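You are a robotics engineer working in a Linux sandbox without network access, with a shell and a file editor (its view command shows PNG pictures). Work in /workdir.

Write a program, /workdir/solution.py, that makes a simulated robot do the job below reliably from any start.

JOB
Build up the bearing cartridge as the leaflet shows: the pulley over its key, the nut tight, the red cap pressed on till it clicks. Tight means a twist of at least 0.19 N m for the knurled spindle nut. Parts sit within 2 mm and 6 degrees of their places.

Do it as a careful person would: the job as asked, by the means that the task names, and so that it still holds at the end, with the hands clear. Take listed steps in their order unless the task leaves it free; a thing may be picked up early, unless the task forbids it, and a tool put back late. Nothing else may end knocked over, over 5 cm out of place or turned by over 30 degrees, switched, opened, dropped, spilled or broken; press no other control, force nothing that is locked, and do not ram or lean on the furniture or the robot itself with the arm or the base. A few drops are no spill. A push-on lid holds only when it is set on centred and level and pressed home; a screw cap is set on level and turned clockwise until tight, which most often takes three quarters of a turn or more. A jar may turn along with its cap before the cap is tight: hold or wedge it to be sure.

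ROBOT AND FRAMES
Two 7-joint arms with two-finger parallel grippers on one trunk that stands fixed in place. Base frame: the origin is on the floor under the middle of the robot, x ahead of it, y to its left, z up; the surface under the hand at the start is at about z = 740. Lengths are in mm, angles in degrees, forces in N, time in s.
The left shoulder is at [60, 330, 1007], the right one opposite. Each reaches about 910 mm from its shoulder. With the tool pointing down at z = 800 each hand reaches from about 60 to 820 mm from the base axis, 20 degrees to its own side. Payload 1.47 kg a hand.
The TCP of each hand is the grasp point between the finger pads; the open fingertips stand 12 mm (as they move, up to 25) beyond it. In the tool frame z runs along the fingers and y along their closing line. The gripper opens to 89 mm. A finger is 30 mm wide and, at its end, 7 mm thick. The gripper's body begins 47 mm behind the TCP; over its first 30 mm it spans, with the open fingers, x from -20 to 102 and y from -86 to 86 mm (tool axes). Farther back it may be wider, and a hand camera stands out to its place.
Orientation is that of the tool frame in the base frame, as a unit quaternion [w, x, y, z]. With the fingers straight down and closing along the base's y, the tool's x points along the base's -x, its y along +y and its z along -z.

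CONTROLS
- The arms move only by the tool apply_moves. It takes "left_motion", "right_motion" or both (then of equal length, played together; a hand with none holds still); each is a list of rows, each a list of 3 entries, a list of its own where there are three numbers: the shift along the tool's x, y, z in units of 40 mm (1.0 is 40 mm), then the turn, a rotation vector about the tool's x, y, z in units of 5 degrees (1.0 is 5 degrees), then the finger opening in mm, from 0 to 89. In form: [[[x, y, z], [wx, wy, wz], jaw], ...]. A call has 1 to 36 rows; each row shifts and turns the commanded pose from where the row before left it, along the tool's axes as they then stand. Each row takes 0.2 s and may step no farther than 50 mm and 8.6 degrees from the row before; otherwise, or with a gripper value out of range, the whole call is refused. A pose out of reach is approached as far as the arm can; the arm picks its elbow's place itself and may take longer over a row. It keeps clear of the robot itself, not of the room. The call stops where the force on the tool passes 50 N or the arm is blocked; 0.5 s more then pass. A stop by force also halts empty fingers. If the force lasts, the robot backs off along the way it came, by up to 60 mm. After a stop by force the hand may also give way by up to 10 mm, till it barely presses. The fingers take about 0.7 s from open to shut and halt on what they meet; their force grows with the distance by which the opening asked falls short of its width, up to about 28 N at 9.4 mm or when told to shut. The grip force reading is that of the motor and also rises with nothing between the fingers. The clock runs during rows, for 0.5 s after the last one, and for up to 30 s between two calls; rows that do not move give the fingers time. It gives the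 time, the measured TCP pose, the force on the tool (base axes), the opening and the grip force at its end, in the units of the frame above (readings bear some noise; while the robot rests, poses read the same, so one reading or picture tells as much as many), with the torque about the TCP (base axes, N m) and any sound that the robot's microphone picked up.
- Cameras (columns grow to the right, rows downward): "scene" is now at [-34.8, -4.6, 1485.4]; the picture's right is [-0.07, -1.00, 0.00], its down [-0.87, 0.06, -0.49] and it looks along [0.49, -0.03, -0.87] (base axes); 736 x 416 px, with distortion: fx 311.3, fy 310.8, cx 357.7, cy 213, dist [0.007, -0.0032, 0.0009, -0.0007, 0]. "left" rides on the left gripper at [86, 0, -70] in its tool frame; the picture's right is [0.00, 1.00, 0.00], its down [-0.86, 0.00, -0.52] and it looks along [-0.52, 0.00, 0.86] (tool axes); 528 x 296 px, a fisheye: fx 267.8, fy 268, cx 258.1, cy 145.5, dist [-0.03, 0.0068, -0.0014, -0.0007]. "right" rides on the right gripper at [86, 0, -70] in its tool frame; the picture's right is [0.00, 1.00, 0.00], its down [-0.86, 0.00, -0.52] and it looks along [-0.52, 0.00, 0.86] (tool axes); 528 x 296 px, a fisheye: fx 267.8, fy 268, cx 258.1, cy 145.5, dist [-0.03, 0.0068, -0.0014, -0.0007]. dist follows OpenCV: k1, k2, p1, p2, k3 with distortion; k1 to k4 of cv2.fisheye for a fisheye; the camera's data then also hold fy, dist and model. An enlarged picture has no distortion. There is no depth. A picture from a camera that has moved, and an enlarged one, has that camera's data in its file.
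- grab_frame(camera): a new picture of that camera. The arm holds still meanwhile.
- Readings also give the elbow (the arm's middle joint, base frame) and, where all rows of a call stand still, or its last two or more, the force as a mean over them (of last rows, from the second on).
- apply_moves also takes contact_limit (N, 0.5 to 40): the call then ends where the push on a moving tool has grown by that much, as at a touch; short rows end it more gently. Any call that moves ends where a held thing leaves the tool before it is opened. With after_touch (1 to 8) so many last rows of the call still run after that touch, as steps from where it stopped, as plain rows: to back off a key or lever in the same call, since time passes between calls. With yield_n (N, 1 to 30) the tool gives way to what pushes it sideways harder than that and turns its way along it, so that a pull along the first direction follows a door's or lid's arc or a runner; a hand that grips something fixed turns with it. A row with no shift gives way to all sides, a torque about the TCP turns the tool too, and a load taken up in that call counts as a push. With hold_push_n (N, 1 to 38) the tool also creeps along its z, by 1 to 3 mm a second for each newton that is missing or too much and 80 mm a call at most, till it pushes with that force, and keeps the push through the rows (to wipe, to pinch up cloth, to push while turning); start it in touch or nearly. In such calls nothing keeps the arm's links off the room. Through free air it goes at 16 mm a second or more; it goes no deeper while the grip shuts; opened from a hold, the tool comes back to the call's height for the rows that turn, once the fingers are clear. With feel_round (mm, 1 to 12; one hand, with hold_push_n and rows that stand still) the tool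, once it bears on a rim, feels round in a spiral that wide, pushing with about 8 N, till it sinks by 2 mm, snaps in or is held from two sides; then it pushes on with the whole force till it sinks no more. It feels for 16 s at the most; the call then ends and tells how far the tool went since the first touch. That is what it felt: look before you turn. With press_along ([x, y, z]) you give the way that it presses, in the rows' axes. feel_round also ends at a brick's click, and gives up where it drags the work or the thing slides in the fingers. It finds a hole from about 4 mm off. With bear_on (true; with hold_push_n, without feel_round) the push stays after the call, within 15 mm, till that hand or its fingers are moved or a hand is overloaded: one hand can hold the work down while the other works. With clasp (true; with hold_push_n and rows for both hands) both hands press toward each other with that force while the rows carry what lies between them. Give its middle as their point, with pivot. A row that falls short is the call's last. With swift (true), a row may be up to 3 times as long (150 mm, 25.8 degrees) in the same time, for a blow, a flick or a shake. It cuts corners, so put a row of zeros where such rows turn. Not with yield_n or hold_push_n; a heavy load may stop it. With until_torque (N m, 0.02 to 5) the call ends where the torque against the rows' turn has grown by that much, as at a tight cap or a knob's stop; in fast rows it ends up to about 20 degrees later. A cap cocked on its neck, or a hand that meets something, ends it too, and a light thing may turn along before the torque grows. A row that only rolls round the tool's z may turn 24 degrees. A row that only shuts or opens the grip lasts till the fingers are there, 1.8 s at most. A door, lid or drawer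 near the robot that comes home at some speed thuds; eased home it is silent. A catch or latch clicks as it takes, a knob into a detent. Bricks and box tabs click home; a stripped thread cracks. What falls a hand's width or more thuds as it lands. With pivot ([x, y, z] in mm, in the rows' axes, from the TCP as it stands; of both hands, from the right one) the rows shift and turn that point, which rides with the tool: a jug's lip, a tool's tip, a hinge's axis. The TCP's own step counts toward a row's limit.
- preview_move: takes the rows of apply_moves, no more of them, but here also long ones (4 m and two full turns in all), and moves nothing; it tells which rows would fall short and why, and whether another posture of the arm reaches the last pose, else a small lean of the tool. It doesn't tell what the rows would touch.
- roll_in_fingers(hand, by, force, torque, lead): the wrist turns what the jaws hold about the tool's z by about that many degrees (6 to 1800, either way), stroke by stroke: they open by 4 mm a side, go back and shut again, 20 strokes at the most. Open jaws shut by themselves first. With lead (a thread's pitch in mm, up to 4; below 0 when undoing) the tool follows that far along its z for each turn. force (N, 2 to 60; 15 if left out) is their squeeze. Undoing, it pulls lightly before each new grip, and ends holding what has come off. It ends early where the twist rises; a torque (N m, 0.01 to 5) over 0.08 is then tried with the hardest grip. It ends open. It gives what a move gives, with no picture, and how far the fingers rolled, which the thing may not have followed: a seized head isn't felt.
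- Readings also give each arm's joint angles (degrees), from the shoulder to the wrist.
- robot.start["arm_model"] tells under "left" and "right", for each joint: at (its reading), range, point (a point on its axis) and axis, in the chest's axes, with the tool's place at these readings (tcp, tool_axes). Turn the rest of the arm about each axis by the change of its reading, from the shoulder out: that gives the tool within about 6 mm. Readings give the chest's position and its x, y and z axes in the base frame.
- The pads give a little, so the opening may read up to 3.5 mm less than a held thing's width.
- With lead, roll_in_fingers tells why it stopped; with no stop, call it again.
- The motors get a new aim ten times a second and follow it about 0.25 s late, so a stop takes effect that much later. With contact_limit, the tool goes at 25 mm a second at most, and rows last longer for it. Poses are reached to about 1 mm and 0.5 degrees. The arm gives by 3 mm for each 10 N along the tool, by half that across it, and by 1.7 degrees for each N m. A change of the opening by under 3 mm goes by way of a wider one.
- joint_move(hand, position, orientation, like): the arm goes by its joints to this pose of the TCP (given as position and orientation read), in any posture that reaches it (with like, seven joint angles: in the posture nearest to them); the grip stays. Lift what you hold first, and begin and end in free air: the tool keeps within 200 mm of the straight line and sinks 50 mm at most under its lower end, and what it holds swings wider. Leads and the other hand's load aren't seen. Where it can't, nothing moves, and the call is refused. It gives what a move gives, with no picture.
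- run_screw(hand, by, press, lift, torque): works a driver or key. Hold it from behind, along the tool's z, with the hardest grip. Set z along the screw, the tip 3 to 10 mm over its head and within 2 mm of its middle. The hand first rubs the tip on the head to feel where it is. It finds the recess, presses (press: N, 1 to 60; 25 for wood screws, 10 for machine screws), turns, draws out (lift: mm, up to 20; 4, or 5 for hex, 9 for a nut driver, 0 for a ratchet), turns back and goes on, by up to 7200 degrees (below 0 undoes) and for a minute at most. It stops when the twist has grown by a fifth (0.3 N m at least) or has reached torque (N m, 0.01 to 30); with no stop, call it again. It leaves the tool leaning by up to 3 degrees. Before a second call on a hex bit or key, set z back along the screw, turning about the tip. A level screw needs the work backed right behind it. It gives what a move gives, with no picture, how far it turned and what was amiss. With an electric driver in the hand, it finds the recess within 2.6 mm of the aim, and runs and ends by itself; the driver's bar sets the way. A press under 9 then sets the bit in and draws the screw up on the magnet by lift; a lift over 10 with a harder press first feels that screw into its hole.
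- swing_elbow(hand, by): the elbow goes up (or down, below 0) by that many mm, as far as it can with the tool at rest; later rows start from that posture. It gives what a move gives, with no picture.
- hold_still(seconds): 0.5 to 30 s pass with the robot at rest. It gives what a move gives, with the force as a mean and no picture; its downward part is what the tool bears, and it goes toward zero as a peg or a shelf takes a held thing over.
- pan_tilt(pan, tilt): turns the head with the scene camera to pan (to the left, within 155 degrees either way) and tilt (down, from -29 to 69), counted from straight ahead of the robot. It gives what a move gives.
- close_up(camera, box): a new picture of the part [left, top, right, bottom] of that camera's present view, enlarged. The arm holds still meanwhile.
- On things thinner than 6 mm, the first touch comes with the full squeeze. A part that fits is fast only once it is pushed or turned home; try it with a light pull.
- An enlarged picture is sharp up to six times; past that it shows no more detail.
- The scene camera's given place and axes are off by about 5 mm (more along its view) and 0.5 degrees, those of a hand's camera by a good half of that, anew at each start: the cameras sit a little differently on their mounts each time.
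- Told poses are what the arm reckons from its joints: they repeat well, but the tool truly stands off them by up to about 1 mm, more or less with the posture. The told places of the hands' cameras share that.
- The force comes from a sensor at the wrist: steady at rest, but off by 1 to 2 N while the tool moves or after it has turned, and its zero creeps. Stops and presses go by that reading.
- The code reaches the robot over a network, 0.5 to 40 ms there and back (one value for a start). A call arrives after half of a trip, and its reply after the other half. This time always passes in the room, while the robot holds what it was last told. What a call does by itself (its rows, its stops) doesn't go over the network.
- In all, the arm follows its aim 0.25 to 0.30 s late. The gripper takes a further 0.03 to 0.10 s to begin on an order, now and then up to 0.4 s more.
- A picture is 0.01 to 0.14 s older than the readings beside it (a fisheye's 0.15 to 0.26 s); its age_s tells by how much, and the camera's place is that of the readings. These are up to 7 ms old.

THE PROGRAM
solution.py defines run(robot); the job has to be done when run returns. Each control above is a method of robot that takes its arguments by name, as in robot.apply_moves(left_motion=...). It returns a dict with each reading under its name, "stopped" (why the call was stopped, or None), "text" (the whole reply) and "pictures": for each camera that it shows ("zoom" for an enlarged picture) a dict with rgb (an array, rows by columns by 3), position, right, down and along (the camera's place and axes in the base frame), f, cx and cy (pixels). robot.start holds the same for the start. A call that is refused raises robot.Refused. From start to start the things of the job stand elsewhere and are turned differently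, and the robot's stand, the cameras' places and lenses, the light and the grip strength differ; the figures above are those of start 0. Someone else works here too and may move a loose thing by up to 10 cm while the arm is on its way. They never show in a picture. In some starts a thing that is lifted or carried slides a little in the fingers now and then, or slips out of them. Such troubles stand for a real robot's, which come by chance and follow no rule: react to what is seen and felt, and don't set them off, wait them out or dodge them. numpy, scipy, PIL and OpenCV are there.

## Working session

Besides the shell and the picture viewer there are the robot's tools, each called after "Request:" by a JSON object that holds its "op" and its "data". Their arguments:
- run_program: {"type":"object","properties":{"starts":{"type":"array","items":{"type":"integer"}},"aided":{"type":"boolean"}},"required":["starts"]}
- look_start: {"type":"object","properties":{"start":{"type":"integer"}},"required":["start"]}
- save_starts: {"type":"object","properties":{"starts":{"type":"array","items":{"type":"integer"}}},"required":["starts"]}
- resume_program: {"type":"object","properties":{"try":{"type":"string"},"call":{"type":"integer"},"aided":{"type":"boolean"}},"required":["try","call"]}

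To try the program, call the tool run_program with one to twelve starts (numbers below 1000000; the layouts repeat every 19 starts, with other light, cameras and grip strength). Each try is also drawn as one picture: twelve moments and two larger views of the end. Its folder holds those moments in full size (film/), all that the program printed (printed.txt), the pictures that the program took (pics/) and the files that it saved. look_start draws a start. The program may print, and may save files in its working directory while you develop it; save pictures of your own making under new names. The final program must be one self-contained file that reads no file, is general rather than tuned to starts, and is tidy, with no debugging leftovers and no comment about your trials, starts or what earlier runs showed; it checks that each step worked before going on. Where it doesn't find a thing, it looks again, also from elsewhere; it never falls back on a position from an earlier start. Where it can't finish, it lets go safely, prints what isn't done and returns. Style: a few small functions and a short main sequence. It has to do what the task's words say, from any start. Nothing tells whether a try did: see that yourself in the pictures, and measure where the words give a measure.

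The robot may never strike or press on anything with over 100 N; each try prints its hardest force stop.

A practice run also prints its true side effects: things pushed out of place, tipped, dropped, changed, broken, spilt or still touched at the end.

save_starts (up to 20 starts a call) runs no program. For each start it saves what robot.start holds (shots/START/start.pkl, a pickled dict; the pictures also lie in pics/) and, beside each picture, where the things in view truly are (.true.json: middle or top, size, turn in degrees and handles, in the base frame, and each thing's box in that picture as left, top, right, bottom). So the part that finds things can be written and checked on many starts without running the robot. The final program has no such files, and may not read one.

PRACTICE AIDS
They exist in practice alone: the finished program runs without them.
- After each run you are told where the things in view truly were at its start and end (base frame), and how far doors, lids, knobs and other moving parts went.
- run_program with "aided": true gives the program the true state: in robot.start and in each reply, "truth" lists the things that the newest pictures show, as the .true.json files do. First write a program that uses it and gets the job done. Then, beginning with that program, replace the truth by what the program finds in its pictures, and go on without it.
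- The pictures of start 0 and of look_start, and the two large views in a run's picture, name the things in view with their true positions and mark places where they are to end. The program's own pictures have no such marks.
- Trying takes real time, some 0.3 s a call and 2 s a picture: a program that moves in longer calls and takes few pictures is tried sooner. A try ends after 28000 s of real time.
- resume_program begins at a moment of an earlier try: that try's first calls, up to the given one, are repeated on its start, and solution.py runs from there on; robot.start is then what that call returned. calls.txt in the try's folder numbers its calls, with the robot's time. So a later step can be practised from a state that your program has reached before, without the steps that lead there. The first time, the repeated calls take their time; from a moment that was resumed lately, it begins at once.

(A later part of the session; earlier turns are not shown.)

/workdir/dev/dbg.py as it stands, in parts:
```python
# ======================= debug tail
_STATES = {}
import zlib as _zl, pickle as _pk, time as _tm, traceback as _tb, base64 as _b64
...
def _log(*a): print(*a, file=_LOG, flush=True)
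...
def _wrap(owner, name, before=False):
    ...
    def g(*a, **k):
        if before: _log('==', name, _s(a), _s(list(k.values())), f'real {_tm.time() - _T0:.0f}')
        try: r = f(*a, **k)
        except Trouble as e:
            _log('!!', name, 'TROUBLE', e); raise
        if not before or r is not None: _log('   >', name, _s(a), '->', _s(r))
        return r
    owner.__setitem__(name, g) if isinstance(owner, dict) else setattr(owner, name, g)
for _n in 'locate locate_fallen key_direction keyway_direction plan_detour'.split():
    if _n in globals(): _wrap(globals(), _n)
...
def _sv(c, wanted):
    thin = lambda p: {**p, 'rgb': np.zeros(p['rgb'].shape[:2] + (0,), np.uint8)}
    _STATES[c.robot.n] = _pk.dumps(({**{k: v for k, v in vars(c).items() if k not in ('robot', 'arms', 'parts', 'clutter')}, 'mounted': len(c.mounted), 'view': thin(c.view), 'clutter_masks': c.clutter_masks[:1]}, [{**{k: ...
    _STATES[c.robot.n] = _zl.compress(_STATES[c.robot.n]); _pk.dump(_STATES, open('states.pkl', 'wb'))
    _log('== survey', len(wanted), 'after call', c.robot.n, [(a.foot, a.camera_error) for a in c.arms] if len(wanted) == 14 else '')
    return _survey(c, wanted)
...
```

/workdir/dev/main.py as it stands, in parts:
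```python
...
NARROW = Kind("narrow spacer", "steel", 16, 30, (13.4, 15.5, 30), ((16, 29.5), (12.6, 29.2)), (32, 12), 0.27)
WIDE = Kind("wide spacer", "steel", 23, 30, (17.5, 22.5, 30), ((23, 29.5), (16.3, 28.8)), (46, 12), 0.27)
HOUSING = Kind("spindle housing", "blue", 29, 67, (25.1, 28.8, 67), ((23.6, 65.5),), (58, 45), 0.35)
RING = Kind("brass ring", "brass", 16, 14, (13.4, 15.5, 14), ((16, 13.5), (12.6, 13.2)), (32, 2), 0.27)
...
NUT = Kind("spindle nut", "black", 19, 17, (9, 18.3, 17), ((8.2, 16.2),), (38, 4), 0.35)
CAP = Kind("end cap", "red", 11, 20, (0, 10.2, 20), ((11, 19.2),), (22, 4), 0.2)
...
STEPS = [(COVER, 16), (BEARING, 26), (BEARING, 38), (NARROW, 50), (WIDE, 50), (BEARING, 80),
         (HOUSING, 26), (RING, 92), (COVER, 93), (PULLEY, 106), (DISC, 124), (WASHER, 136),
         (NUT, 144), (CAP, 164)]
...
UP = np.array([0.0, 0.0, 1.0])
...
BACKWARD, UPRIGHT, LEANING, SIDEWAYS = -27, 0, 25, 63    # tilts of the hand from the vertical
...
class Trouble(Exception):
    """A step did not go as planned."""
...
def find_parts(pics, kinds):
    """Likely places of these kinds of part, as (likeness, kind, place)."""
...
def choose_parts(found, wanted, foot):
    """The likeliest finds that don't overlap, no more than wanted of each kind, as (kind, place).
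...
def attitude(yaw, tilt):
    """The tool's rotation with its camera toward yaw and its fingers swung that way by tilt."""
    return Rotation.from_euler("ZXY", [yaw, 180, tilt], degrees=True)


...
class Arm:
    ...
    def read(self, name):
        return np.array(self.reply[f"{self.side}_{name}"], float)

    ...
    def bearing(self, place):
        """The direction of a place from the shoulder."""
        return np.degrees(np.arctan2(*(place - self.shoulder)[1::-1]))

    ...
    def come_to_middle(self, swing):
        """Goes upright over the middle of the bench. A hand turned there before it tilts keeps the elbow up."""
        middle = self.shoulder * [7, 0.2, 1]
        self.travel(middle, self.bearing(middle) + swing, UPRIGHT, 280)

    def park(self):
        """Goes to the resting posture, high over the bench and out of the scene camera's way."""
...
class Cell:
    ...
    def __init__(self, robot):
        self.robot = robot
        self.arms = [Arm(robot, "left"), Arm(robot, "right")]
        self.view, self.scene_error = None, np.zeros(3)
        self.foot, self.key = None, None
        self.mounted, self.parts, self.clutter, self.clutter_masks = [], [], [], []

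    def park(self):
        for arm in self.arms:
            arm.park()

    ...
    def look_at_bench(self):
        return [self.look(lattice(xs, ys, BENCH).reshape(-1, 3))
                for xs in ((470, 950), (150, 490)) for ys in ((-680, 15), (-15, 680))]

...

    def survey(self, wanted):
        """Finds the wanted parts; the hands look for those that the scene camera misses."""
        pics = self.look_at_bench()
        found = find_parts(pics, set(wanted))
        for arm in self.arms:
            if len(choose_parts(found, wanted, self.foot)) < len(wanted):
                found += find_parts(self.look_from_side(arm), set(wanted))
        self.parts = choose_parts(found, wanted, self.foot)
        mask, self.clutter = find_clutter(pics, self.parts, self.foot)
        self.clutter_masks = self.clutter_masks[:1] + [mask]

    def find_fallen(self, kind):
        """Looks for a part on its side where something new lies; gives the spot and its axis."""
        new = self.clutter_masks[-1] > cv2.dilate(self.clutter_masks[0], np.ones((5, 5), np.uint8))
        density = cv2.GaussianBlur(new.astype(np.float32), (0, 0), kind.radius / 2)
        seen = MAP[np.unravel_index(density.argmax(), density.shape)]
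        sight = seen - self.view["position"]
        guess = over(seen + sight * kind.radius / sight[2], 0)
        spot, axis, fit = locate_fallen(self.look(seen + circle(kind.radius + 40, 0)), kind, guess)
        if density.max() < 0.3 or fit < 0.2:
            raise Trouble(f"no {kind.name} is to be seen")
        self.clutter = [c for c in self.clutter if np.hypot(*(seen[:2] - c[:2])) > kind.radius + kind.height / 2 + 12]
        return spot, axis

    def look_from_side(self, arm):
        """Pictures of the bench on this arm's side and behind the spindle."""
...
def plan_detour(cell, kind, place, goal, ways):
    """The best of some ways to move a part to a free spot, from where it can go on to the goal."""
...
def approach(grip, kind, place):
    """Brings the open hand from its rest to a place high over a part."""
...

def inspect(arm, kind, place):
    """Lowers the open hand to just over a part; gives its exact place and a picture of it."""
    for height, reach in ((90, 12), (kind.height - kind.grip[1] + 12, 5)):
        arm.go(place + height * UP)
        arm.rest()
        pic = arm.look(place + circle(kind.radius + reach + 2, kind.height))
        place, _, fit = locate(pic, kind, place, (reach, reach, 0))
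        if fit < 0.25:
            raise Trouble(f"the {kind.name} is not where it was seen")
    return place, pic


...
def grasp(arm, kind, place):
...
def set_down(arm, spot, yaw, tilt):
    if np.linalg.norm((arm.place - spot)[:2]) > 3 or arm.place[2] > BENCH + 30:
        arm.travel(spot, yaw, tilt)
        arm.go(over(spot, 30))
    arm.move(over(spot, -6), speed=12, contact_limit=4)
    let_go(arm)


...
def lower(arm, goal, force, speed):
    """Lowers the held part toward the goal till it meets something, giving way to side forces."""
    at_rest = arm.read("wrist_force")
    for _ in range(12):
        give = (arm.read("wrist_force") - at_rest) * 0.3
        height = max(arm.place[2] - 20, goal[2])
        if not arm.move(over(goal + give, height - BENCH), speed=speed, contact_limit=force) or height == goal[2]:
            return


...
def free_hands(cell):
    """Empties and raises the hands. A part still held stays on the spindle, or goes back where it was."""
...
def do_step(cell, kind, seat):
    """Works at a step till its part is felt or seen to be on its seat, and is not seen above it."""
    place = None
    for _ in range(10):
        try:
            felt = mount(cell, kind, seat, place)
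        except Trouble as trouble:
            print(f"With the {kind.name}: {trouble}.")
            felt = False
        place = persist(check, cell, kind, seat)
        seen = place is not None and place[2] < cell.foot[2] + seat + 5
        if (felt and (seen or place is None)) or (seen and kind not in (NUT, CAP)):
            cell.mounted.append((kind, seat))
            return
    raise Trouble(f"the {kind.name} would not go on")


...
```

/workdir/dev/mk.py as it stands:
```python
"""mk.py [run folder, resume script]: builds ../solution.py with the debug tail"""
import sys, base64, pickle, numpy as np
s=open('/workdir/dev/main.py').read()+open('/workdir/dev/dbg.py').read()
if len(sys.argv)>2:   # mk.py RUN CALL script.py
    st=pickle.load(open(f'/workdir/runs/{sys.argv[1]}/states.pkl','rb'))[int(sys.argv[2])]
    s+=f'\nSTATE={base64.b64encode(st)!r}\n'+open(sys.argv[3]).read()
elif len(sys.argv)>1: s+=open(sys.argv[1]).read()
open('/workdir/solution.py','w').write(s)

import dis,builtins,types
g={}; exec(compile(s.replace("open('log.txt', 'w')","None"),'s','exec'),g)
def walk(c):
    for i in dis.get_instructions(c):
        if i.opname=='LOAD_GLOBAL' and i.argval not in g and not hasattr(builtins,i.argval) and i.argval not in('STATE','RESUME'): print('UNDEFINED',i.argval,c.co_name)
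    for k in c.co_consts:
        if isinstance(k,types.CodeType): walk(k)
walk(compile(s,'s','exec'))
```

```bash
cd /workdir/dev && cat > topple.py <<'EOF'

def topple(cell, kind, seat, drop=0):
    _log('== TOPPLE', kind.name)
    cell.survey([k for k, _ in STEPS[len(cell.mounted):]])
    place = [p for k, p in cell.parts if k is kind][0]
    grip, spot = plan_detour(cell, kind, place, cell.foot + seat * UP, [(SIDEWAYS, BACKWARD), (BACKWARD, SIDEWAYS)])
    arm = approach(grip, kind, place)
    grasp(arm, kind, inspect(arm, kind, place)[0])
    arm.come_to_middle(np.copysign(90, grip.yaw - arm.bearing(place)))
    arm.point += attitude(0, grip.tilt).inv().apply(kind.height / 2 * UP)
    arm.point -= attitude(0, grip.end_tilt).inv().apply(kind.radius * UP)
    set_down(arm, spot, grip.end_yaw, grip.end_tilt)
    free_hands(cell); cell.park()
    _log('== TOPPLED')

def RESUME(cell):
    for kind, seat in STEPS[len(cell.mounted):]:
        if kind in (NARROW, WIDE, HOUSING, RING, NUT, CAP):
            try: topple(cell, kind, seat)
            except Trouble as t:
                print('topple', t); free_hands(cell); cell.park()
        do_step(cell, kind, seat)
EOF
python3 mk.py 015_start2 176 topple.py
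```

```text
(no output)
```

Request:
{"op": "resume_program", "data": {"try": "015_start2", "call": 176, "aided": true}}

```text
start 2: the program ran to its end; ended at 839 s after 348 calls; force stops 0; side effects: none; picture: runs/016_start2/film.png
truly, at the start (base frame, mm): bearing cover middle [785.0, 334.0, 745.0], turned -172.0 degrees; ball bearing middle [544.0, 150.0, 746.0], turned 110.0 degrees; ball bearing middle [576.0, 454.0, 746.0], turned 18.0 degrees; narrow spacer middle [633.0, -283.0, 755.0], turned 156.0 degrees; wide spacer middle [701.0, 429.0, 755.0], turned 1.0 degrees; ball bearing middle [712.0, -28.0, 746.0], turned -52.0 degrees; spindle housing middle [530.0, -97.0, 773.0], turned -109.0 degrees; brass distance ring middle [644.0, 209.0, 747.0], turned -85.0 degrees; bearing cover middle [759.0, -275.0, 745.0], turned 42.0 degrees; toothed pulley middle [576.0, 307.0, 749.0], turned -70.0 degrees; encoder disc middle [496.0, 73.0, 746.0], turned 16.0 degrees; thrust washer middle [638.0, -118.0, 744.0], turned 48.0 degrees; knurled spindle nut middle [434.0, -177.0, 749.0], turned 91.0 degrees; end cap middle [660.0, 288.0, 750.0], turned 70.0 degrees; blue plug gauge middle [563.0, -367.0, 778.0], turned -84.0 degrees; small ring gauge middle [483.0, -367.0, 748.0], turned -84.0 degrees
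truly, at the end (base frame, mm): bearing cover middle [785.0, 334.0, 745.0], turned -172.0 degrees; ball bearing middle [641.0, 120.0, 784.0], turned 111.0 degrees; ball bearing middle [641.0, 120.0, 772.0], turned -34.0 degrees; narrow spacer middle [634.0, -236.0, 756.0], turned 57.0 degrees; wide spacer middle [701.0, 429.0, 755.0], turned 1.0 degrees; ball bearing middle [712.0, -28.0, 746.0], turned -52.0 degrees; spindle housing middle [530.0, -97.0, 773.0], turned -109.0 degrees; brass distance ring middle [644.0, 209.0, 747.0], turned -85.0 degrees; bearing cover middle [641.0, 120.0, 761.0], turned 99.0 degrees; toothed pulley middle [576.0, 307.0, 749.0], turned -70.0 degrees; encoder disc middle [496.0, 73.0, 746.0], turned 16.0 degrees; thrust washer middle [638.0, -118.0, 744.0], turned 48.0 degrees; knurled spindle nut middle [434.0, -177.0, 749.0], turned 91.0 degrees; end cap middle [660.0, 288.0, 750.0], turned 70.0 degrees
With the narrow spacer: the narrow spacer is not where it was seen.
With the narrow spacer: the narrow spacer is not where it was seen.
With the narrow spacer: the narrow spacer is not where it was seen.
With the narrow spacer: the narrow spacer is not where it was seen.
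With the narrow spacer: the narrow spacer is not where it was seen.
With the narrow spacer: the narrow spacer is not where it was seen.
With the narrow spacer: the narrow spacer is not where it was seen.
With the narrow spacer: the narrow spacer is not where it was seen.
With the narrow spacer: the narrow spacer is not where it was seen.
With the narrow spacer: the narrow spacer is not where it was seen.
(cell, kind, seat)
    ~~~~~~~^^^^^^^^^^^^^^^^^^
  File "solution.py", line 968, in do_step
    raise Trouble(f"the {kind.name} would not go on")
<run_path>.Trouble: the narrow spacer would not go on
```

```bash
cd /workdir; awk '/TOPPLED/{f=1} f{print; n++} n>62{exit}' runs/016_start2/log.txt | grep -v '^  #' | cut -c1-520
```

```text
== TOPPLED
== mount ( narrow spacer 50 None) () real 181
== survey 11 after call 28 
      truth narrow spacer [634.0, -236.0, 756.0] 57.0 90
   finds wide_spacer:0.34@554,-529 wide_spacer:0.75@699,431 brass_ring:0.78@644,211 bearing_cover:0.80@785,336 spindle_nut:0.70@432,-181 spindle_nut:0.37@486,72 ball_bearing:0.35@681,128 ball_bearing:0.80@714,-28 narrow_spacer:0.34@468,-366 narrow_spacer:0.51@696,-28 toothed_pulley:0.38@571,-534 toothed_pulley:0.85@574,308 spindle_housing:0.91@529,-100 thrust_washer:0.81@640,-120 encoder_disc:0.35@433,-180 encoder_disc:0.49@495,72 encoder_disc:0.32@720,448 end_cap:0.82@659,290
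      truth upright spindle [641.0, 120.0, 828.0] -90.0 0
   > look_from_side ( left) -> (pic pic pic)
   finds wide_spacer:0.86@700,427 brass_ring:0.94@643,209 bearing_cover:0.32@526,-86 bearing_cover:0.78@784,333 spindle_nut:0.37@497,80 ball_bearing:0.92@711,-28 narrow_spacer:0.69@707,-14 toothed_pulley:0.84@575,306 encoder_disc:0.49@500,79 end_cap:0.87@659,287
      truth leaflet [891.0, 52.0, 873.0] -82.0 0
   > look_from_side ( right) -> (pic pic pic)
   finds bearing_cover:0.40@529,-99 spindle_nut:0.36@501,72 ball_bearing:0.97@712,-27 narrow_spacer:0.44@494,-353 narrow_spacer:0.83@708,-28 toothed_pulley:0.49@575,306 spindle_housing:0.54@530,-98 thrust_washer:0.97@638,-118 thrust_washer:0.32@712,-27 encoder_disc:0.38@496,72 end_cap:0.55@660,286
== approach ((8.69 right -93.03 63 -4.24 63) narrow spacer [ 494. -353.  740.]) () real 213
   > approach ((8.69 right -93.03 63 -4.24 63) narrow spacer [ 494. -353.  740.]) -> right
   > locate (pic narrow spacer [ 494. -353.  740.] (12 12 0)) -> ([ 483.3 -356.3  740. ] 0.00 0.22)
!! mount TROUBLE the narrow spacer is not where it was seen
   > locate (pic spindle [640.4 119.3 740.1] (8 8 0)) -> ([640.4 119.  740.1] 0.00 0.54)
   > key_direction ((pic) [640.4 119.  740.1] arr) -> 180.00
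   presence narrow spacer 0.13 of 0.27
   > find_on_spindle ( narrow spacer 50) -> None
== mount ( narrow spacer 50 None) () real 232
== survey 11 after call 60 
   finds wide_spacer:0.34@554,-529 wide_spacer:0.75@699,431 brass_ring:0.78@644,211 bearing_cover:0.78@785,336 spindle_nut:0.74@432,-181 spindle_nut:0.42@486,71 ball_bearing:0.33@681,128 ball_bearing:0.82@714,-29 narrow_spacer:0.34@468,-366 narrow_spacer:0.53@696,-28 toothed_pulley:0.38@571,-534 toothed_pulley:0.85@574,308 spindle_housing:0.91@529,-100 thrust_washer:0.81@640,-120 encoder_disc:0.38@443,-181 encoder_disc:0.47@494,73 encoder_disc:0.31@721,448 end_cap:0.82@659,289
   > look_from_side ( left) -> (pic pic pic)
   finds wide_spacer:0.85@700,427 brass_ring:0.92@643,209 bearing_cover:0.34@527,-87 bearing_cover:0.78@784,333 spindle_nut:0.31@496,84 spindle_nut:0.35@532,-71 ball_bearing:0.92@710,-27 narrow_spacer:0.69@707,-15 toothed_pulley:0.85@575,306 encoder_disc:0.51@500,79 end_cap:0.87@659,287
   > look_from_side ( right) -> (pic pic pic)
   finds wide_spacer:0.30@707,-25 bearing_cover:0.41@527,-102 ball_bearing:0.97@712,-27 narrow_spacer:0.44@491,-350 narrow_spacer:0.84@708,-28 toothed_pulley:0.48@575,307 spindle_housing:0.65@530,-97 thrust_washer:0.98@638,-117 thrust_washer:0.33@712,-27 end_cap:0.56@660,286
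== approach ((8.74 right -92.66 63 -4.24 63) narrow spacer [ 491. -350.  740.]) () real 263
   > approach ((8.74 right -92.66 63 -4.24 63) narrow spacer [ 491. -350.  740.]) -> right
   > locate (pic narrow spacer [ 491. -350.  740.] (12 12 0)) -> ([ 483.8 -356.   740. ] 0.00 0.23)
!! mount TROUBLE the narrow spacer is not where it was seen
```

```bash
cd /workdir/runs && python3 - <<'EOF'
import re,glob,collections
D=collections.defaultdict(list)
for f in glob.glob('01[345]_*/log.txt'):
    for l in open(f):
        m=re.search(r'> locate \(pic (.*?) \[.*\((12 12 0|5 5 0)\)\) ->.* ([\d.]+)\)',l)
        if m: D[m[1],m[2]].append(float(m[3]))
for k in sorted(D): v=sorted(D[k]); print(k,len(v),v[:5],v[-1])
EOF
```

```text
('ball bearing', '12 12 0') 19 [0.56, 0.58, 0.59, 0.6, 0.61] 0.7
('ball bearing', '5 5 0') 19 [0.53, 0.55, 0.56, 0.58, 0.61] 0.7
('bearing cover', '12 12 0') 15 [0.48, 0.56, 0.56, 0.61, 0.63] 0.69
('bearing cover', '5 5 0') 15 [0.45, 0.54, 0.56, 0.56, 0.59] 0.68
('brass ring', '12 12 0') 8 [0.33, 0.43, 0.53, 0.57, 0.63] 0.64
('brass ring', '5 5 0') 8 [0.34, 0.43, 0.49, 0.54, 0.6] 0.63
('encoder disc', '12 12 0') 7 [0.39, 0.42, 0.46, 0.47, 0.48] 0.49
('encoder disc', '5 5 0') 7 [0.06, 0.4, 0.4, 0.41, 0.41] 0.46
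('end cap', '12 12 0') 5 [0.42, 0.48, 0.53, 0.53, 0.55] 0.55
('end cap', '5 5 0') 5 [0.46, 0.49, 0.51, 0.52, 0.54] 0.54
('narrow spacer', '12 12 0') 5 [0.6, 0.61, 0.62, 0.63, 0.63] 0.63
('narrow spacer', '5 5 0') 5 [0.58, 0.59, 0.6, 0.61, 0.62] 0.62
('spindle housing', '12 12 0') 5 [0.6, 0.61, 0.61, 0.62, 0.64] 0.64
('spindle housing', '5 5 0') 5 [0.61, 0.62, 0.62, 0.63, 0.64] 0.64
('spindle nut', '12 12 0') 5 [0.5, 0.57, 0.57, 0.59, 0.62] 0.62
('spindle nut', '5 5 0') 5 [0.49, 0.52, 0.55, 0.56, 0.59] 0.59
('thrust washer', '12 12 0') 6 [0.48, 0.58, 0.63, 0.63, 0.63] 0.64
('thrust washer', '5 5 0') 6 [0.48, 0.53, 0.55, 0.62, 0.62] 0.63
('toothed pulley', '12 12 0') 13 [0.51, 0.54, 0.54, 0.56, 0.57] 0.64
('toothed pulley', '5 5 0') 13 [0.45, 0.47, 0.48, 0.49, 0.5] 0.61
('wide spacer', '12 12 0') 5 [0.49, 0.52, 0.53, 0.53, 0.55] 0.55
('wide spacer', '5 5 0') 5 [0.49, 0.49, 0.49, 0.52, 0.55] 0.55
```

```bash
cd /workdir/dev && cat > ed.py <<'EOF'
class E:
    def __init__(s,f='/workdir/dev/main.py'): s.f=f; s.s=open(f).read()
    def __enter__(s): return s
    def __exit__(s,t,*a):
        if t is None: open(s.f,'w').write(s.s)
    def __call__(s,a,b,n=1):
        assert s.s.count(a)==n,(s.s.count(a),a)
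        s.s=s.s.replace(a,b)
    def between(s,a,b,new):
        i=s.s.index(a); j=s.s.index(b,i) if b else len(s.s); s.s=s.s[:i]+new+s.s[j:]
EOF
python3 - <<'EOF'
from ed import E
with E() as rep:
    rep('''        self.mounted, self.parts, self.clutter, self.clutter_masks = [], [], [], []
''','''        self.mounted, self.parts, self.clutter, self.clutter_masks = [], [], [], []
        self.doubts = []      # the kinds and places of finds that a closer look did not bear out
''')
    rep('''    def survey(self, wanted):
        """Finds the wanted parts; the hands look for those that the scene camera misses."""
        pics = self.look_at_bench()
        found = find_parts(pics, set(wanted))
        for arm in self.arms:
            if len(choose_parts(found, wanted, self.foot)) < len(wanted):
                found += find_parts(self.look_from_side(arm), set(wanted))
''','''    def credible(self, find):
        return sum(kind is find[1] and np.linalg.norm(place - find[2]) < 25 for kind, place in self.doubts) < 2

    def survey(self, wanted):
        """Finds the wanted parts; the hands look for those that the scene camera misses."""
        pics = self.look_at_bench()
        found = list(filter(self.credible, find_parts(pics, set(wanted))))
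        for arm in self.arms:
            if len(choose_parts(found, wanted, self.foot)) < len(wanted):
                found += filter(self.credible, find_parts(self.look_from_side(arm), set(wanted)))
''')
    rep('''        if density.max() < 0.3 or fit < 0.2:
''','''        if density.max() < 0.3 or fit < 0.2:
            self.doubts.clear()
''')
    rep('''def inspect(arm, kind, place):''','''def inspect(cell, arm, kind, place):''')
    rep('''        if fit < 0.25:
            raise Trouble(f"the {kind.name} is not where''','''        if fit < 0.27:
            cell.doubts.append((kind, place))
            raise Trouble(f"the {kind.name} is not where''')
    rep('inspect(arm, kind','inspect(cell, arm, kind',3)
    rep('for _ in range(10):\n        try:\n            felt','for _ in range(12):\n        try:\n            felt')
with E('/workdir/dev/topple.py') as rep:
    rep('        do_step(cell, kind, seat)','        do_step(cell, kind, seat)')
with E('/workdir/dev/dbg.py') as rep:
    rep("'TROUBLE', e); raise","'TROUBLE', e)\n            if name == 'mount' and 'RESUME' in globals():\n                _TR.append(a[1].name)\n                if _TR.count(a[1].name) > 4: raise RuntimeError('give up')\n            raise")
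    rep("_STATES = {}","_STATES = {}; _TR = []")
EOF
python3 mk.py 015_start2 176 topple.py
```

```text
(no output)
```

Request:
{"op": "resume_program", "data": {"try": "015_start2", "call": 176, "aided": true}}

```text
start 2: the program ran to its end; ended at 267 s after 7 calls; force stops 0; side effects: none; picture: runs/017_start2/film.png
truly, at the start (base frame, mm): bearing cover middle [785.0, 334.0, 745.0], turned -172.0 degrees; ball bearing middle [544.0, 150.0, 746.0], turned 110.0 degrees; ball bearing middle [576.0, 454.0, 746.0], turned 18.0 degrees; narrow spacer middle [633.0, -283.0, 755.0], turned 156.0 degrees; wide spacer middle [701.0, 429.0, 755.0], turned 1.0 degrees; ball bearing middle [712.0, -28.0, 746.0], turned -52.0 degrees; spindle housing middle [530.0, -97.0, 773.0], turned -109.0 degrees; brass distance ring middle [644.0, 209.0, 747.0], turned -85.0 degrees; bearing cover middle [759.0, -275.0, 745.0], turned 42.0 degrees; toothed pulley middle [576.0, 307.0, 749.0], turned -70.0 degrees; encoder disc middle [496.0, 73.0, 746.0], turned 16.0 degrees; thrust washer middle [638.0, -118.0, 744.0], turned 48.0 degrees; knurled spindle nut middle [434.0, -177.0, 749.0], turned 91.0 degrees; end cap middle [660.0, 288.0, 750.0], turned 70.0 degrees; blue plug gauge middle [563.0, -367.0, 778.0], turned -84.0 degrees; small ring gauge middle [483.0, -367.0, 748.0], turned -84.0 degrees
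truly, at the end (base frame, mm): bearing cover middle [785.0, 334.0, 745.0], turned -172.0 degrees; ball bearing middle [641.0, 120.0, 784.0], turned 111.0 degrees; ball bearing middle [641.0, 120.0, 772.0], turned -34.0 degrees; narrow spacer middle [633.0, -283.0, 755.0], turned 156.0 degrees; wide spacer middle [701.0, 429.0, 755.0], turned 1.0 degrees; ball bearing middle [712.0, -28.0, 746.0], turned -52.0 degrees; spindle housing middle [530.0, -97.0, 773.0], turned -109.0 degrees; brass distance ring middle [644.0, 209.0, 747.0], turned -85.0 degrees; bearing cover middle [641.0, 120.0, 761.0], turned 99.0 degrees; toothed pulley middle [576.0, 307.0, 749.0], turned -70.0 degrees; encoder disc middle [496.0, 73.0, 746.0], turned 16.0 degrees; thrust washer middle [638.0, -118.0, 744.0], turned 48.0 degrees; knurled spindle nut middle [434.0, -177.0, 749.0], turned 91.0 degrees; end cap middle [660.0, 288.0, 750.0], turned 70.0 degrees; blue plug gauge middle [563.0, -367.0, 778.0], turned -84.0 degrees; green plug gauge middle [564.0, -445.0, 778.0], turned -96.0 degrees
lution.py", line 1104, in topple
    grasp(arm, kind, inspect(arm, kind, place)[0])
                     ~~~~~~~^^^^^^^^^^^^^^^^^^
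TypeError: inspect() missing 1 required positional argument: 'place'
```

```bash
cd /workdir/dev && sed -i 's/inspect(arm/inspect(cell, arm/' topple.py && python3 mk.py 015_start2 176 topple.py
```

```text
(no output)
```

Request:
{"op": "resume_program", "data": {"try": "015_start2", "call": 176, "aided": true}}

```text
start 2: the program ran to its end; ended at 349 s after 59 calls; force stops 0; side effects: none; picture: runs/018_start2/film.png
truly, at the start (base frame, mm): bearing cover middle [785.0, 334.0, 745.0], turned -172.0 degrees; ball bearing middle [544.0, 150.0, 746.0], turned 110.0 degrees; ball bearing middle [576.0, 454.0, 746.0], turned 18.0 degrees; narrow spacer middle [633.0, -283.0, 755.0], turned 156.0 degrees; wide spacer middle [701.0, 429.0, 755.0], turned 1.0 degrees; ball bearing middle [712.0, -28.0, 746.0], turned -52.0 degrees; spindle housing middle [530.0, -97.0, 773.0], turned -109.0 degrees; brass distance ring middle [644.0, 209.0, 747.0], turned -85.0 degrees; bearing cover middle [759.0, -275.0, 745.0], turned 42.0 degrees; toothed pulley middle [576.0, 307.0, 749.0], turned -70.0 degrees; encoder disc middle [496.0, 73.0, 746.0], turned 16.0 degrees; thrust washer middle [638.0, -118.0, 744.0], turned 48.0 degrees; knurled spindle nut middle [434.0, -177.0, 749.0], turned 91.0 degrees; end cap middle [660.0, 288.0, 750.0], turned 70.0 degrees; blue plug gauge middle [563.0, -367.0, 778.0], turned -84.0 degrees; small ring gauge middle [483.0, -367.0, 748.0], turned -84.0 degrees
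truly, at the end (base frame, mm): bearing cover middle [785.0, 334.0, 745.0], turned -172.0 degrees; ball bearing middle [641.0, 120.0, 784.0], turned 111.0 degrees; ball bearing middle [641.0, 120.0, 772.0], turned -34.0 degrees; narrow spacer middle [633.0, -239.0, 756.0], turned -123.0 degrees; wide spacer middle [701.0, 429.0, 755.0], turned 1.0 degrees; ball bearing middle [712.0, -28.0, 746.0], turned -52.0 degrees; spindle housing middle [530.0, -97.0, 773.0], turned -109.0 degrees; brass distance ring middle [644.0, 209.0, 747.0], turned -85.0 degrees; bearing cover middle [641.0, 120.0, 761.0], turned 99.0 degrees; toothed pulley middle [576.0, 307.0, 749.0], turned -70.0 degrees; encoder disc middle [496.0, 73.0, 746.0], turned 16.0 degrees; thrust washer middle [638.0, -118.0, 744.0], turned 48.0 degrees; knurled spindle nut middle [434.0, -177.0, 749.0], turned 91.0 degrees; end cap middle [660.0, 288.0, 750.0], turned 70.0 degrees
With the narrow spacer: the narrow spacer is not where it was seen.
^^^^^^^^^^^^^^^^^^^^^^^^^^^^^^^^^^^^^^^^^^^^^^^^^^^^^^^^^^^^^^^^^^^^^^^^^^^^^^^^^^^^^^^^^^^^^^^^^^^
_pickle.PicklingError: Can't pickle <class '<run_path>.Kind'>: import of module '<run_path>' failed
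```

```bash
cd /workdir/dev && sed -i "s/('robot', 'arms', 'parts', 'clutter')/('robot', 'arms', 'parts', 'clutter', 'doubts')/" dbg.py && python3 mk.py 015_start2 176 topple.py
```

```text
(no output)
```

Request:
{"op": "resume_program", "data": {"try": "015_start2", "call": 176, "aided": true}}

```text
start 2: the program ran to its end; ended at 1315 s after 510 calls; force stops 0; side effects: none; picture: runs/019_start2/film.png
truly, at the start (base frame, mm): bearing cover middle [785.0, 334.0, 745.0], turned -172.0 degrees; ball bearing middle [544.0, 150.0, 746.0], turned 110.0 degrees; ball bearing middle [576.0, 454.0, 746.0], turned 18.0 degrees; narrow spacer middle [633.0, -283.0, 755.0], turned 156.0 degrees; wide spacer middle [701.0, 429.0, 755.0], turned 1.0 degrees; ball bearing middle [712.0, -28.0, 746.0], turned -52.0 degrees; spindle housing middle [530.0, -97.0, 773.0], turned -109.0 degrees; brass distance ring middle [644.0, 209.0, 747.0], turned -85.0 degrees; bearing cover middle [759.0, -275.0, 745.0], turned 42.0 degrees; toothed pulley middle [576.0, 307.0, 749.0], turned -70.0 degrees; encoder disc middle [496.0, 73.0, 746.0], turned 16.0 degrees; thrust washer middle [638.0, -118.0, 744.0], turned 48.0 degrees; knurled spindle nut middle [434.0, -177.0, 749.0], turned 91.0 degrees; end cap middle [660.0, 288.0, 750.0], turned 70.0 degrees; blue plug gauge middle [563.0, -367.0, 778.0], turned -84.0 degrees; small ring gauge middle [483.0, -367.0, 748.0], turned -84.0 degrees
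truly, at the end (base frame, mm): bearing cover middle [785.0, 334.0, 745.0], turned -172.0 degrees; ball bearing middle [641.0, 120.0, 784.0], turned 111.0 degrees; ball bearing middle [641.0, 120.0, 772.0], turned -34.0 degrees; narrow spacer middle [629.0, -241.0, 756.0], turned -81.0 degrees; wide spacer middle [701.0, 429.0, 755.0], turned 1.0 degrees; ball bearing middle [712.0, -28.0, 746.0], turned -52.0 degrees; spindle housing middle [530.0, -97.0, 773.0], turned -109.0 degrees; brass distance ring middle [644.0, 209.0, 747.0], turned -85.0 degrees; bearing cover middle [641.0, 120.0, 761.0], turned 99.0 degrees; toothed pulley middle [576.0, 307.0, 749.0], turned -70.0 degrees; encoder disc middle [496.0, 73.0, 746.0], turned 16.0 degrees; thrust washer middle [638.0, -118.0, 744.0], turned 48.0 degrees; knurled spindle nut middle [434.0, -177.0, 749.0], turned 91.0 degrees; end cap middle [660.0, 288.0, 750.0], turned 70.0 degrees
With the narrow spacer: the narrow spacer is not where it was seen.
With the narrow spacer: the narrow spacer is not where it was seen.
(cell, kind, seat)
    ~~~~~~~^^^^^^^^^^^^^^^^^^
  File "solution.py", line 974, in do_step
    raise Trouble(f"the {kind.name} would not go on")
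<run_path>.Trouble: the narrow spacer would not go on
```

```bash
cd /workdir; awk '/== stand_up/{f=1} f{print; n++} n>78{exit}' runs/019_start2/log.txt | grep -v 'finds' | sed 's/apply_move \(left_mo\|right_m\)=/m/; s/  */ /g' | cut -c1-200; grep 'truth narrow' runs/019_start2/log.txt
```

```text
== stand_up ( narrow spacer [640.7 119.8 789.8]) () real 188
 > locate_fallen (pic narrow spacer [ 641.5 -245.7 740. ]) -> ([ 637. -243.9 740. ] 150 0.36)
 > find_fallen ( narrow spacer) -> ([ 637. -243.9 740. ] 150)
 > plan_detour ( narrow spacer [ 637. -243.9 740. ] [640.7 119.8 789.8] ((63 -27 <function stand_up.<locals>.along_axis at 0x7f05c07d3c40>) (-27 63 <function stand_up.<locals>.along_axis at 0x7f05c07d
 > plan_detour ( narrow spacer [ 637. -243.9 740. ] [640.7 119.8 789.8] ((0 0 <function stand_up.<locals>.along_axis at 0x7f05c07d3c40>) (25 25 <function stand_up.<locals>.along_axis at 0x7f05c07d3c40
== approach ((22.32 right -31.51 0 8.94 0) narrow spacer [ 637. -243.9 740. ]) () real 205
 #112 m11 t=450 p[ 418.7 -66.1 1046.4] F[ 0. -0.2 0. ] w46.0 g0.1 q[ 10 -7 25 110 3 76 38]
 #113 m10 t=453 p[ 637.1 -246.4 960. ] F[0.1 0. 0.1] w46.0 g0.0 q[-1 22 11 89 -4 68 43]
 > approach ((22.32 right -31.51 0 8.94 0) narrow spacer [ 637. -243.9 740. ]) -> right
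== grasp (right narrow spacer [ 637. -243.9 740. ]) () real 216
 #114 m6 t=455 p[ 636.4 -243.3 806.4] F[-0.1 -0.1 0. ] w46.0 g0.1
 #115 m1 t=456 p[ 637.4 -243.2 806.8] F[-0.1 -0.1 0. ] w46.0 g0.0
 #116 m1 t=456 p[ 636.4 -244.7 806.7] F[0.1 0. 0.2] w46.0 g0.1
 #117 m1 t=457 p[ 637.5 -243.5 806.4] F[-0.1 0.1 0. ] w46.0 g0.1
 #118 m10 contact=5 t=460 p[ 637.2 -243.9 769.3] F[-0.1 -0.1 0.1] w46.0 g0.1 q[ 1 37 8 100 -8 44 45]
 #119 m1 t=460 p[ 637.6 -243.8 768.5] F[ 0. -0.1 0.2] w46.0 g0.1
 #120 m1 t=461 p[ 636. -243.8 768. ] F[ 0. -0.1 0. ] w46.0 g0.1
 #121 m1 t=462 p[ 637.1 -243.9 768.9] F[-0.1 -0.1 0. ] w46.0 g0.1
 #122 m1 t=463 p[ 637.1 -243.8 768.9] F[-0.2 0.2 0. ] w31.6 g21.1
 #123 m7 t=465 p[ 637.6 -243.5 960.6] F[-0.4 -0.2 -0.8] w31.6 g21.0
 #124 m10 t=468 p[ 419.5 -67. 1050.6] F[-0.1 -0.1 -0.7] w31.6 g21.1 q[ 15 -7 20 110 3 76 87]
== set_down (right [ 630.7 -240.2 739.8] 8.94 0) () real 228
 #125 m13 t=471 p[ 631.3 -241.1 961.4] F[-0.1 0.2 -0.8] w31.6 g21.3 q[-2 21 13 91 -5 68 3]
 #126 m6 t=472 p[ 630.6 -239.9 798.3] F[-0.2 -0.1 -0.7] w31.6 g21.2
 #127 m15 contact=4 t=476 p[ 630.7 -239. 769.2] F[0.4 0.1 0.5] w31.6 g21.5 q[ 0 36 10 102 -9 43 6] STOP touch
 #128 m1 t=477 p[ 630.7 -238.9 769.1] F[ 0. -0.1 0.1] w43.6 g0.1
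 > mount ( narrow spacer 50 None) -> False
 #129 m1 t=478 p[ 630.7 -239. 769.2] F[0. 0. 0.1] w43.6 g0.1
 #130 m7 t=480 p[ 629.5 -239.9 961.1] F[ 0.2 -0.1 0. ] w43.6 g0.0
 #131 m10 t=482 p[ 419.9 -66.2 1019.2] F[0. 0. 0.1] w43.6 g0.0 q[ 10 -7 25 115 3 71 -2]
 #132 joint_move t=484 p[ 399.8 -330.9 1220.4] F[ 0.1 -0.1 -0.2] w43.6 g0.1 q[ 0 -19 0 94 0 105 0]
 #133 m14 t=487 p[639.5 119.1 964. ] F[ 0. 0.9 -0.2] w88.8 g0.0 q[14 30 9 76 -5 74 2]
 #134 m1 t=488 p[639.5 119.1 963.9] F[ 0.2 0.9 -0.3] w88.8 g0.1
 truth narrow spacer [624.0, -239.0, 756.0] 99.0 90
 #136 m8 t=490 p[ 419.4 66. 1019.2] F[ 0.1 0.7 -0.3] w88.8 g0.1
 #137 joint_move t=491 p[ 400.4 330.5 1220.2] F[ 0. 1. -0.3] w88.8 g0.0 q[ 3 -19 -2 94 -1 105 1]
 > locate (pic spindle [640.4 119.3 740.1] (8 8 0)) -> ([640.1 119.2 740.1] 0.00 0.53)
 > key_direction ((pic) [640.1 119.2 740.1] arr) -> 180.00
 presence narrow spacer 0.13 of 0.27
 > find_on_spindle ( narrow spacer 50) -> None
== mount ( narrow spacer 50 None) () real 250
== survey 11 after call 137 
 #142 m8 t=498 p[ 570.1 290.1 1068.6] F[ 0.1 1.1 -0.7] w88.8 g0.0
 #143 m1 t=499 p[ 570.2 289.9 1069.8] F[-0.3 0.6 -0.3] w88.8 g0.0
 #147 m10 t=501 p[ 420.1 65.4 1020.7] F[0.3 1.1 0. ] w88.8 g0.0 q[ 17 -6 19 115 2 71 2]
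 #148 joint_move t=503 p[ 399.7 330.2 1220. ] F[ 0.7 0.8 -0.3] w88.8 g0.0 q[ 1 -19 0 94 0 105 0]
 > look_from_side ( left) -> (pic pic pic)
 #149 m13 t=510 p[ 570.7 -50. 1068.3] F[-0.2 -0.2 0. ] w43.6 g0.0 q[ 10 4 24 103 -19 54 42]
 #150 m1 t=511 p[ 570.6 -50.2 1068.3] F[-0.2 -0.2 0.1] w43.6 g0.0
 #154 m6 t=513 p[ 420. -66.4 1020. ] F[0.1 0. 0. ] w43.6 g0.1
 #155 joint_move t=515 p[ 400.6 -329.1 1220. ] F[ 0.1 -0.1 0. ] w43.6 g0.1 q[ -2 -19 2 94 1 105 -1]
 > look_from_side ( right) -> (pic pic pic)
== stand_up ( narrow spacer [640.7 119.8 789.8]) () real 286
 > locate_fallen (pic narrow spacer [ 630.7 -244.7 740. ]) -> ([ 628. -243.8 740. ] 10 0.43)
 > find_fallen ( narrow spacer) -> ([ 628. -243.8 740. ] 10)
 > plan_detour ( narrow spacer [ 628. -243.8 740. ] [640.7 119.8 789.8] ((63 -27 <function stand_up.<locals>.along_axis at 0x7f05c07d3c40>) (-27 63 <function stand_up.<locals>.along_axis at 0x7f05c07d
 > plan_detour ( narrow spacer [ 628. -243.8 740. ] [640.7 119.8 789.8] ((0 0 <function stand_up.<locals>.along_axis at 0x7f05c07d3c40>) (25 25 <function stand_up.<locals>.along_axis at 0x7f05c07d3c40
== approach ((22.80 right 8.63 0 8.94 0) narrow spacer [ 628. -243.8 740. ]) () real 304
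 #157 m11 t=538 p[ 419.7 -66.9 1048.8] F[ 0. -0.5 -0.1] w45.6 g0.1 q[ 13 -7 22 111 2 76 -2]
 #158 m10 t=541 p[ 627.7 -244.2 959.6] F[ 0. -0.3 0. ] w45.6 g0.0 q[ 2 21 8 92 -3 68 2]
 > approach ((22.80 right 8.63 0 8.94 0) narrow spacer [ 628. -243.8 740. ]) -> right
== grasp (right narrow spacer [ 628. -243.8 740. ]) () real 315
 #159 m6 t=543 p[ 628.3 -244.3 806.1] F[ 0. -0.2 0.2] w45.6 g0.0
 #160 m10 contact=5 t=546 p[ 628.2 -243.8 768.5] F[ 0.1 0. -0.2] w45.6 g0.0 q[ 3 35 6 103 -6 43 4]
 #161 m1 t=546 p[ 628. -243.1 768.6] F[0.1 0. 0. ] w45.6 g0.2
 #162 m1 t=547 p[ 628.1 -244. 768.5] F[ 0. -0.2 -0.1] w45.6 g0.0
 #163 m1 t=548 p[ 628.1 -244. 768.6] F[ 0. 0.1 -0.1] w31.6 g20.9
 #164 m7 t=550 p[ 628.1 -243.9 960.4] F[ 0.1 0. -1. ] w31.6 g20.5
 #165 m24 t=556 p[ 419.7 -65.5 1048.9] F[-0.8 -1. 0. ] w31.6 g21.2 q[ 12 -7 23 110 3 76 -92]
== set_down (right [ 630.7 -240.2 739.8] 8.94 0) () real 328
 #166 m24 t=561 p[ 631.2 -240. 959.4] F[ 0.1 -0.1 -0.8] w31.6 g21.1 q[ 3 22 7 90 -3 68 2]
 #167 m6 t=563 p[ 630.9 -240.8 798.4] F[-0.1 -0.1 -0.6] w31.6 g20.9
 #168 m15 contact=4 t=566 p[ 630.9 -240.5 768.8] F[0.3 0.2 0. ] w31.6 g21.5 q[ 4 36 6 102 -5 43 3] STOP touch
 #169 m1 t=567 p[ 630.8 -240.5 768.7] F[ 0. 0.2 -0.1] w43.6 g0.1
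 > mount ( narrow spacer 50 None) -> False
 #170 m1 t=568 p[ 630.9 -240.5 768.8] F[-0.1 0.2 0. ] w43.6 g0.1
      truth narrow spacer [633.0, -283.0, 755.0] 156.0 0
      truth narrow spacer [633.0, -239.0, 756.0] -123.0 90
      truth narrow spacer [624.0, -239.0, 756.0] 99.0 90
      truth narrow spacer [629.0, -247.0, 756.0] -81.0 90
      truth narrow spacer [629.0, -241.0, 756.0] -81.0 90
      truth narrow spacer [629.0, -240.0, 756.0] -82.0 90
      truth narrow spacer [628.0, -242.0, 756.0] -81.0 90
      truth narrow spacer [628.0, -241.0, 756.0] -81.0 90
      truth narrow spacer [628.0, -243.0, 756.0] -81.0 90
      truth narrow spacer [627.0, -241.0, 756.0] -81.0 90
```

```bash
cd /workdir && grep '> plan_detour\|> locate_fallen\|== approach' runs/019_start2/log.txt | sed 's/<function[^>]*>[^>]*>//g; s/  */ /g' | cut -c1-230 | head -24; awk '/TOPPLE narrow/{f=1} f{print} /TOPPLED/{exit}' runs/019_start2/log.txt | grep -v 'finds\|truth' | sed 's/apply_move \(left_mo\|right_m\)=/m/; s/  */ /g' | cut -c1-140 | tail -22
```

```text
 > plan_detour ( narrow spacer [ 635. -288. 740.] [640.7 119.8 789.8] ((63 -27) (-27 63))) -> ((13.74 right -37.82 63 -33.06 -27) [ 630.7 -240.2 739.8])
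== approach ((13.74 right -37.82 63 -33.06 -27) narrow spacer [ 635. -288. 740.]) () real 9
== approach ((9.14 right -86.91 63 -4.24 63) narrow spacer [ 493. -352. 740.]) () real 74
== approach ((9.87 right -86.78 63 -4.24 63) narrow spacer [ 493. -351. 740.]) () real 127
 > locate_fallen (pic narrow spacer [ 641.5 -245.7 740. ]) -> ([ 637. -243.9 740. ] 150 0.36)
 > plan_detour ( narrow spacer [ 637. -243.9 740. ] [640.7 119.8 789.8] ((63 -27 ) (-27 63 ))) -> ((-inf None 0 0 0 0) None)
 > plan_detour ( narrow spacer [ 637. -243.9 740. ] [640.7 119.8 789.8] ((0 0 ) (25 25 ))) -> ((22.32 right -31.51 0 8.94 0) [ 630.7 -240.2 739.8])
== approach ((22.32 right -31.51 0 8.94 0) narrow spacer [ 637. -243.9 740. ]) () real 205
 > locate_fallen (pic narrow spacer [ 630.7 -244.7 740. ]) -> ([ 628. -243.8 740. ] 10 0.43)
 > plan_detour ( narrow spacer [ 628. -243.8 740. ] [640.7 119.8 789.8] ((63 -27 ) (-27 63 ))) -> ((-inf None 0 0 0 0) None)
 > plan_detour ( narrow spacer [ 628. -243.8 740. ] [640.7 119.8 789.8] ((0 0 ) (25 25 ))) -> ((22.80 right 8.63 0 8.94 0) [ 630.7 -240.2 739.8])
== approach ((22.80 right 8.63 0 8.94 0) narrow spacer [ 628. -243.8 740. ]) () real 304
 > locate_fallen (pic narrow spacer [ 635.6 -252.5 740. ]) -> ([ 632. -251.6 740. ] 10 0.43)
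 > plan_detour ( narrow spacer [ 632. -251.6 740. ] [640.7 119.8 789.8] ((63 -27 ) (-27 63 ))) -> ((-inf None 0 0 0 0) None)
 > plan_detour ( narrow spacer [ 632. -251.6 740. ] [640.7 119.8 789.8] ((0 0 ) (25 25 ))) -> ((22.80 right 7.80 0 8.94 0) [ 630.7 -240.2 739.8])
== approach ((22.80 right 7.80 0 8.94 0) narrow spacer [ 632. -251.6 740. ]) () real 408
 > locate_fallen (pic narrow spacer [ 635.6 -246.6 740. ]) -> ([ 632. -244.8 740. ] 10 0.42)
 > plan_detour ( narrow spacer [ 632. -244.8 740. ] [640.7 119.8 789.8] ((63 -27 ) (-27 63 ))) -> ((-inf None 0 0 0 0) None)
 > plan_detour ( narrow spacer [ 632. -244.8 740. ] [640.7 119.8 789.8] ((0 0 ) (25 25 ))) -> ((22.79 right 8.47 0 8.94 0) [ 630.7 -240.2 739.8])
== approach ((22.79 right 8.47 0 8.94 0) narrow spacer [ 632. -244.8 740. ]) () real 508
 > locate_fallen (pic narrow spacer [ 636.6 -245.7 740. ]) -> ([ 632.1 -243.9 740. ] 10 0.41)
 > plan_detour ( narrow spacer [ 632.1 -243.9 740. ] [640.7 119.8 789.8] ((63 -27 ) (-27 63 ))) -> ((-inf None 0 0 0 0) None)
 > plan_detour ( narrow spacer [ 632.1 -243.9 740. ] [640.7 119.8 789.8] ((0 0 ) (25 25 ))) -> ((22.79 right 8.56 0 8.94 0) [ 630.7 -240.2 739.8])
== approach ((22.79 right 8.56 0 8.94 0) narrow spacer [ 632.1 -243.9 740. ]) () real 591
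 > locate (pic narrow spacer [ 635. -288. 740.] (12 12 0)) -> ([ 632.9 -283. 740. ] 0.00 0.61)
 #11 m3 t=271 p[ 622.1 -274.9 806.6] F[0.5 0. 0.1] w45.6 g0.1
 #12 m1 t=272 p[ 621.9 -274.7 806.2] F[ 0.5 -0.1 0.1] w45.6 g0.0
 > locate (pic narrow spacer [ 632.9 -283. 740. ] (5 5 0)) -> ([ 632.6 -282.7 740. ] 0.00 0.57)
== grasp (right narrow spacer [ 632.6 -282.7 740. ]) () real 20
 #14 m1 t=272 p[ 623. -274.9 804.3] F[ 0.5 -0.1 0. ] w45.6 g0.2
 #15 m1 t=273 p[ 622.1 -274.4 804. ] F[ 0.5 -0.1 -0.1] w45.6 g0.0
 #16 m7 contact=5 t=275 p[ 621.7 -274.9 776.8] F[-0.2 -0.2 -0.1] w45.6 g0.1
 #17 m1 t=276 p[ 622.7 -275.1 776.7] F[0. 0. 0.1] w45.6 g0.1
 #18 m1 t=277 p[ 622.7 -275.1 776.7] F[0.1 0.1 0. ] w32.0 g21.3
 #19 m7 t=279 p[ 621.9 -274.6 969.5] F[ 0.2 -0.1 -0.6] w32.0 g20.6
 #20 m13 t=282 p[ 435.4 -87.9 1046.1] F[ 0. -0.2 -1.2] w32.0 g20.5 q[ 3 -7 28 111 3 76 84]
== set_down (right [ 630.7 -240.2 739.8] -33.06 -27) () real 28
 #21 m9 t=284 p[ 648.5 -252.2 960.2] F[ 0. -0.1 -1.4] w32.0 g21.0 q[ -5 54 17 38 4 110 41]
 #22 m6 t=286 p[ 648.8 -253.3 799.4] F[-0.1 -0.2 -1.1] w32.0 g21.1
 #23 m16 contact=4 t=290 p[ 649.3 -252.5 768.9] F[-0.2 0. 0.4] w32.0 g20.8 q[-8 59 17 61 1 83 36] STOP touch
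 #24 m1 t=291 p[ 649.2 -252.5 768.9] F[0. 0.1 0. ] w44.0 g0.1
 #25 m1 t=291 p[ 649.3 -252.5 768.9] F[ 0.1 0.1 -0.1] w44.0 g0.0
 #26 m7 t=293 p[ 649.5 -252.6 960.8] F[-0.1 -0.1 -0.1] w44.0 g0.0
 #27 m11 t=296 p[ 420.1 -65.9 1019.5] F[0. 0.2 0. ] w44.0 g0.1 q[ 5 -7 30 115 4 71 38]
 #28 joint_move t=298 p[ 400.9 -329.3 1220. ] F[ 0.2 0.3 -0.1] w44.0 g0.1 q[ 0 -19 0 93 0 106 0]
== TOPPLED
```

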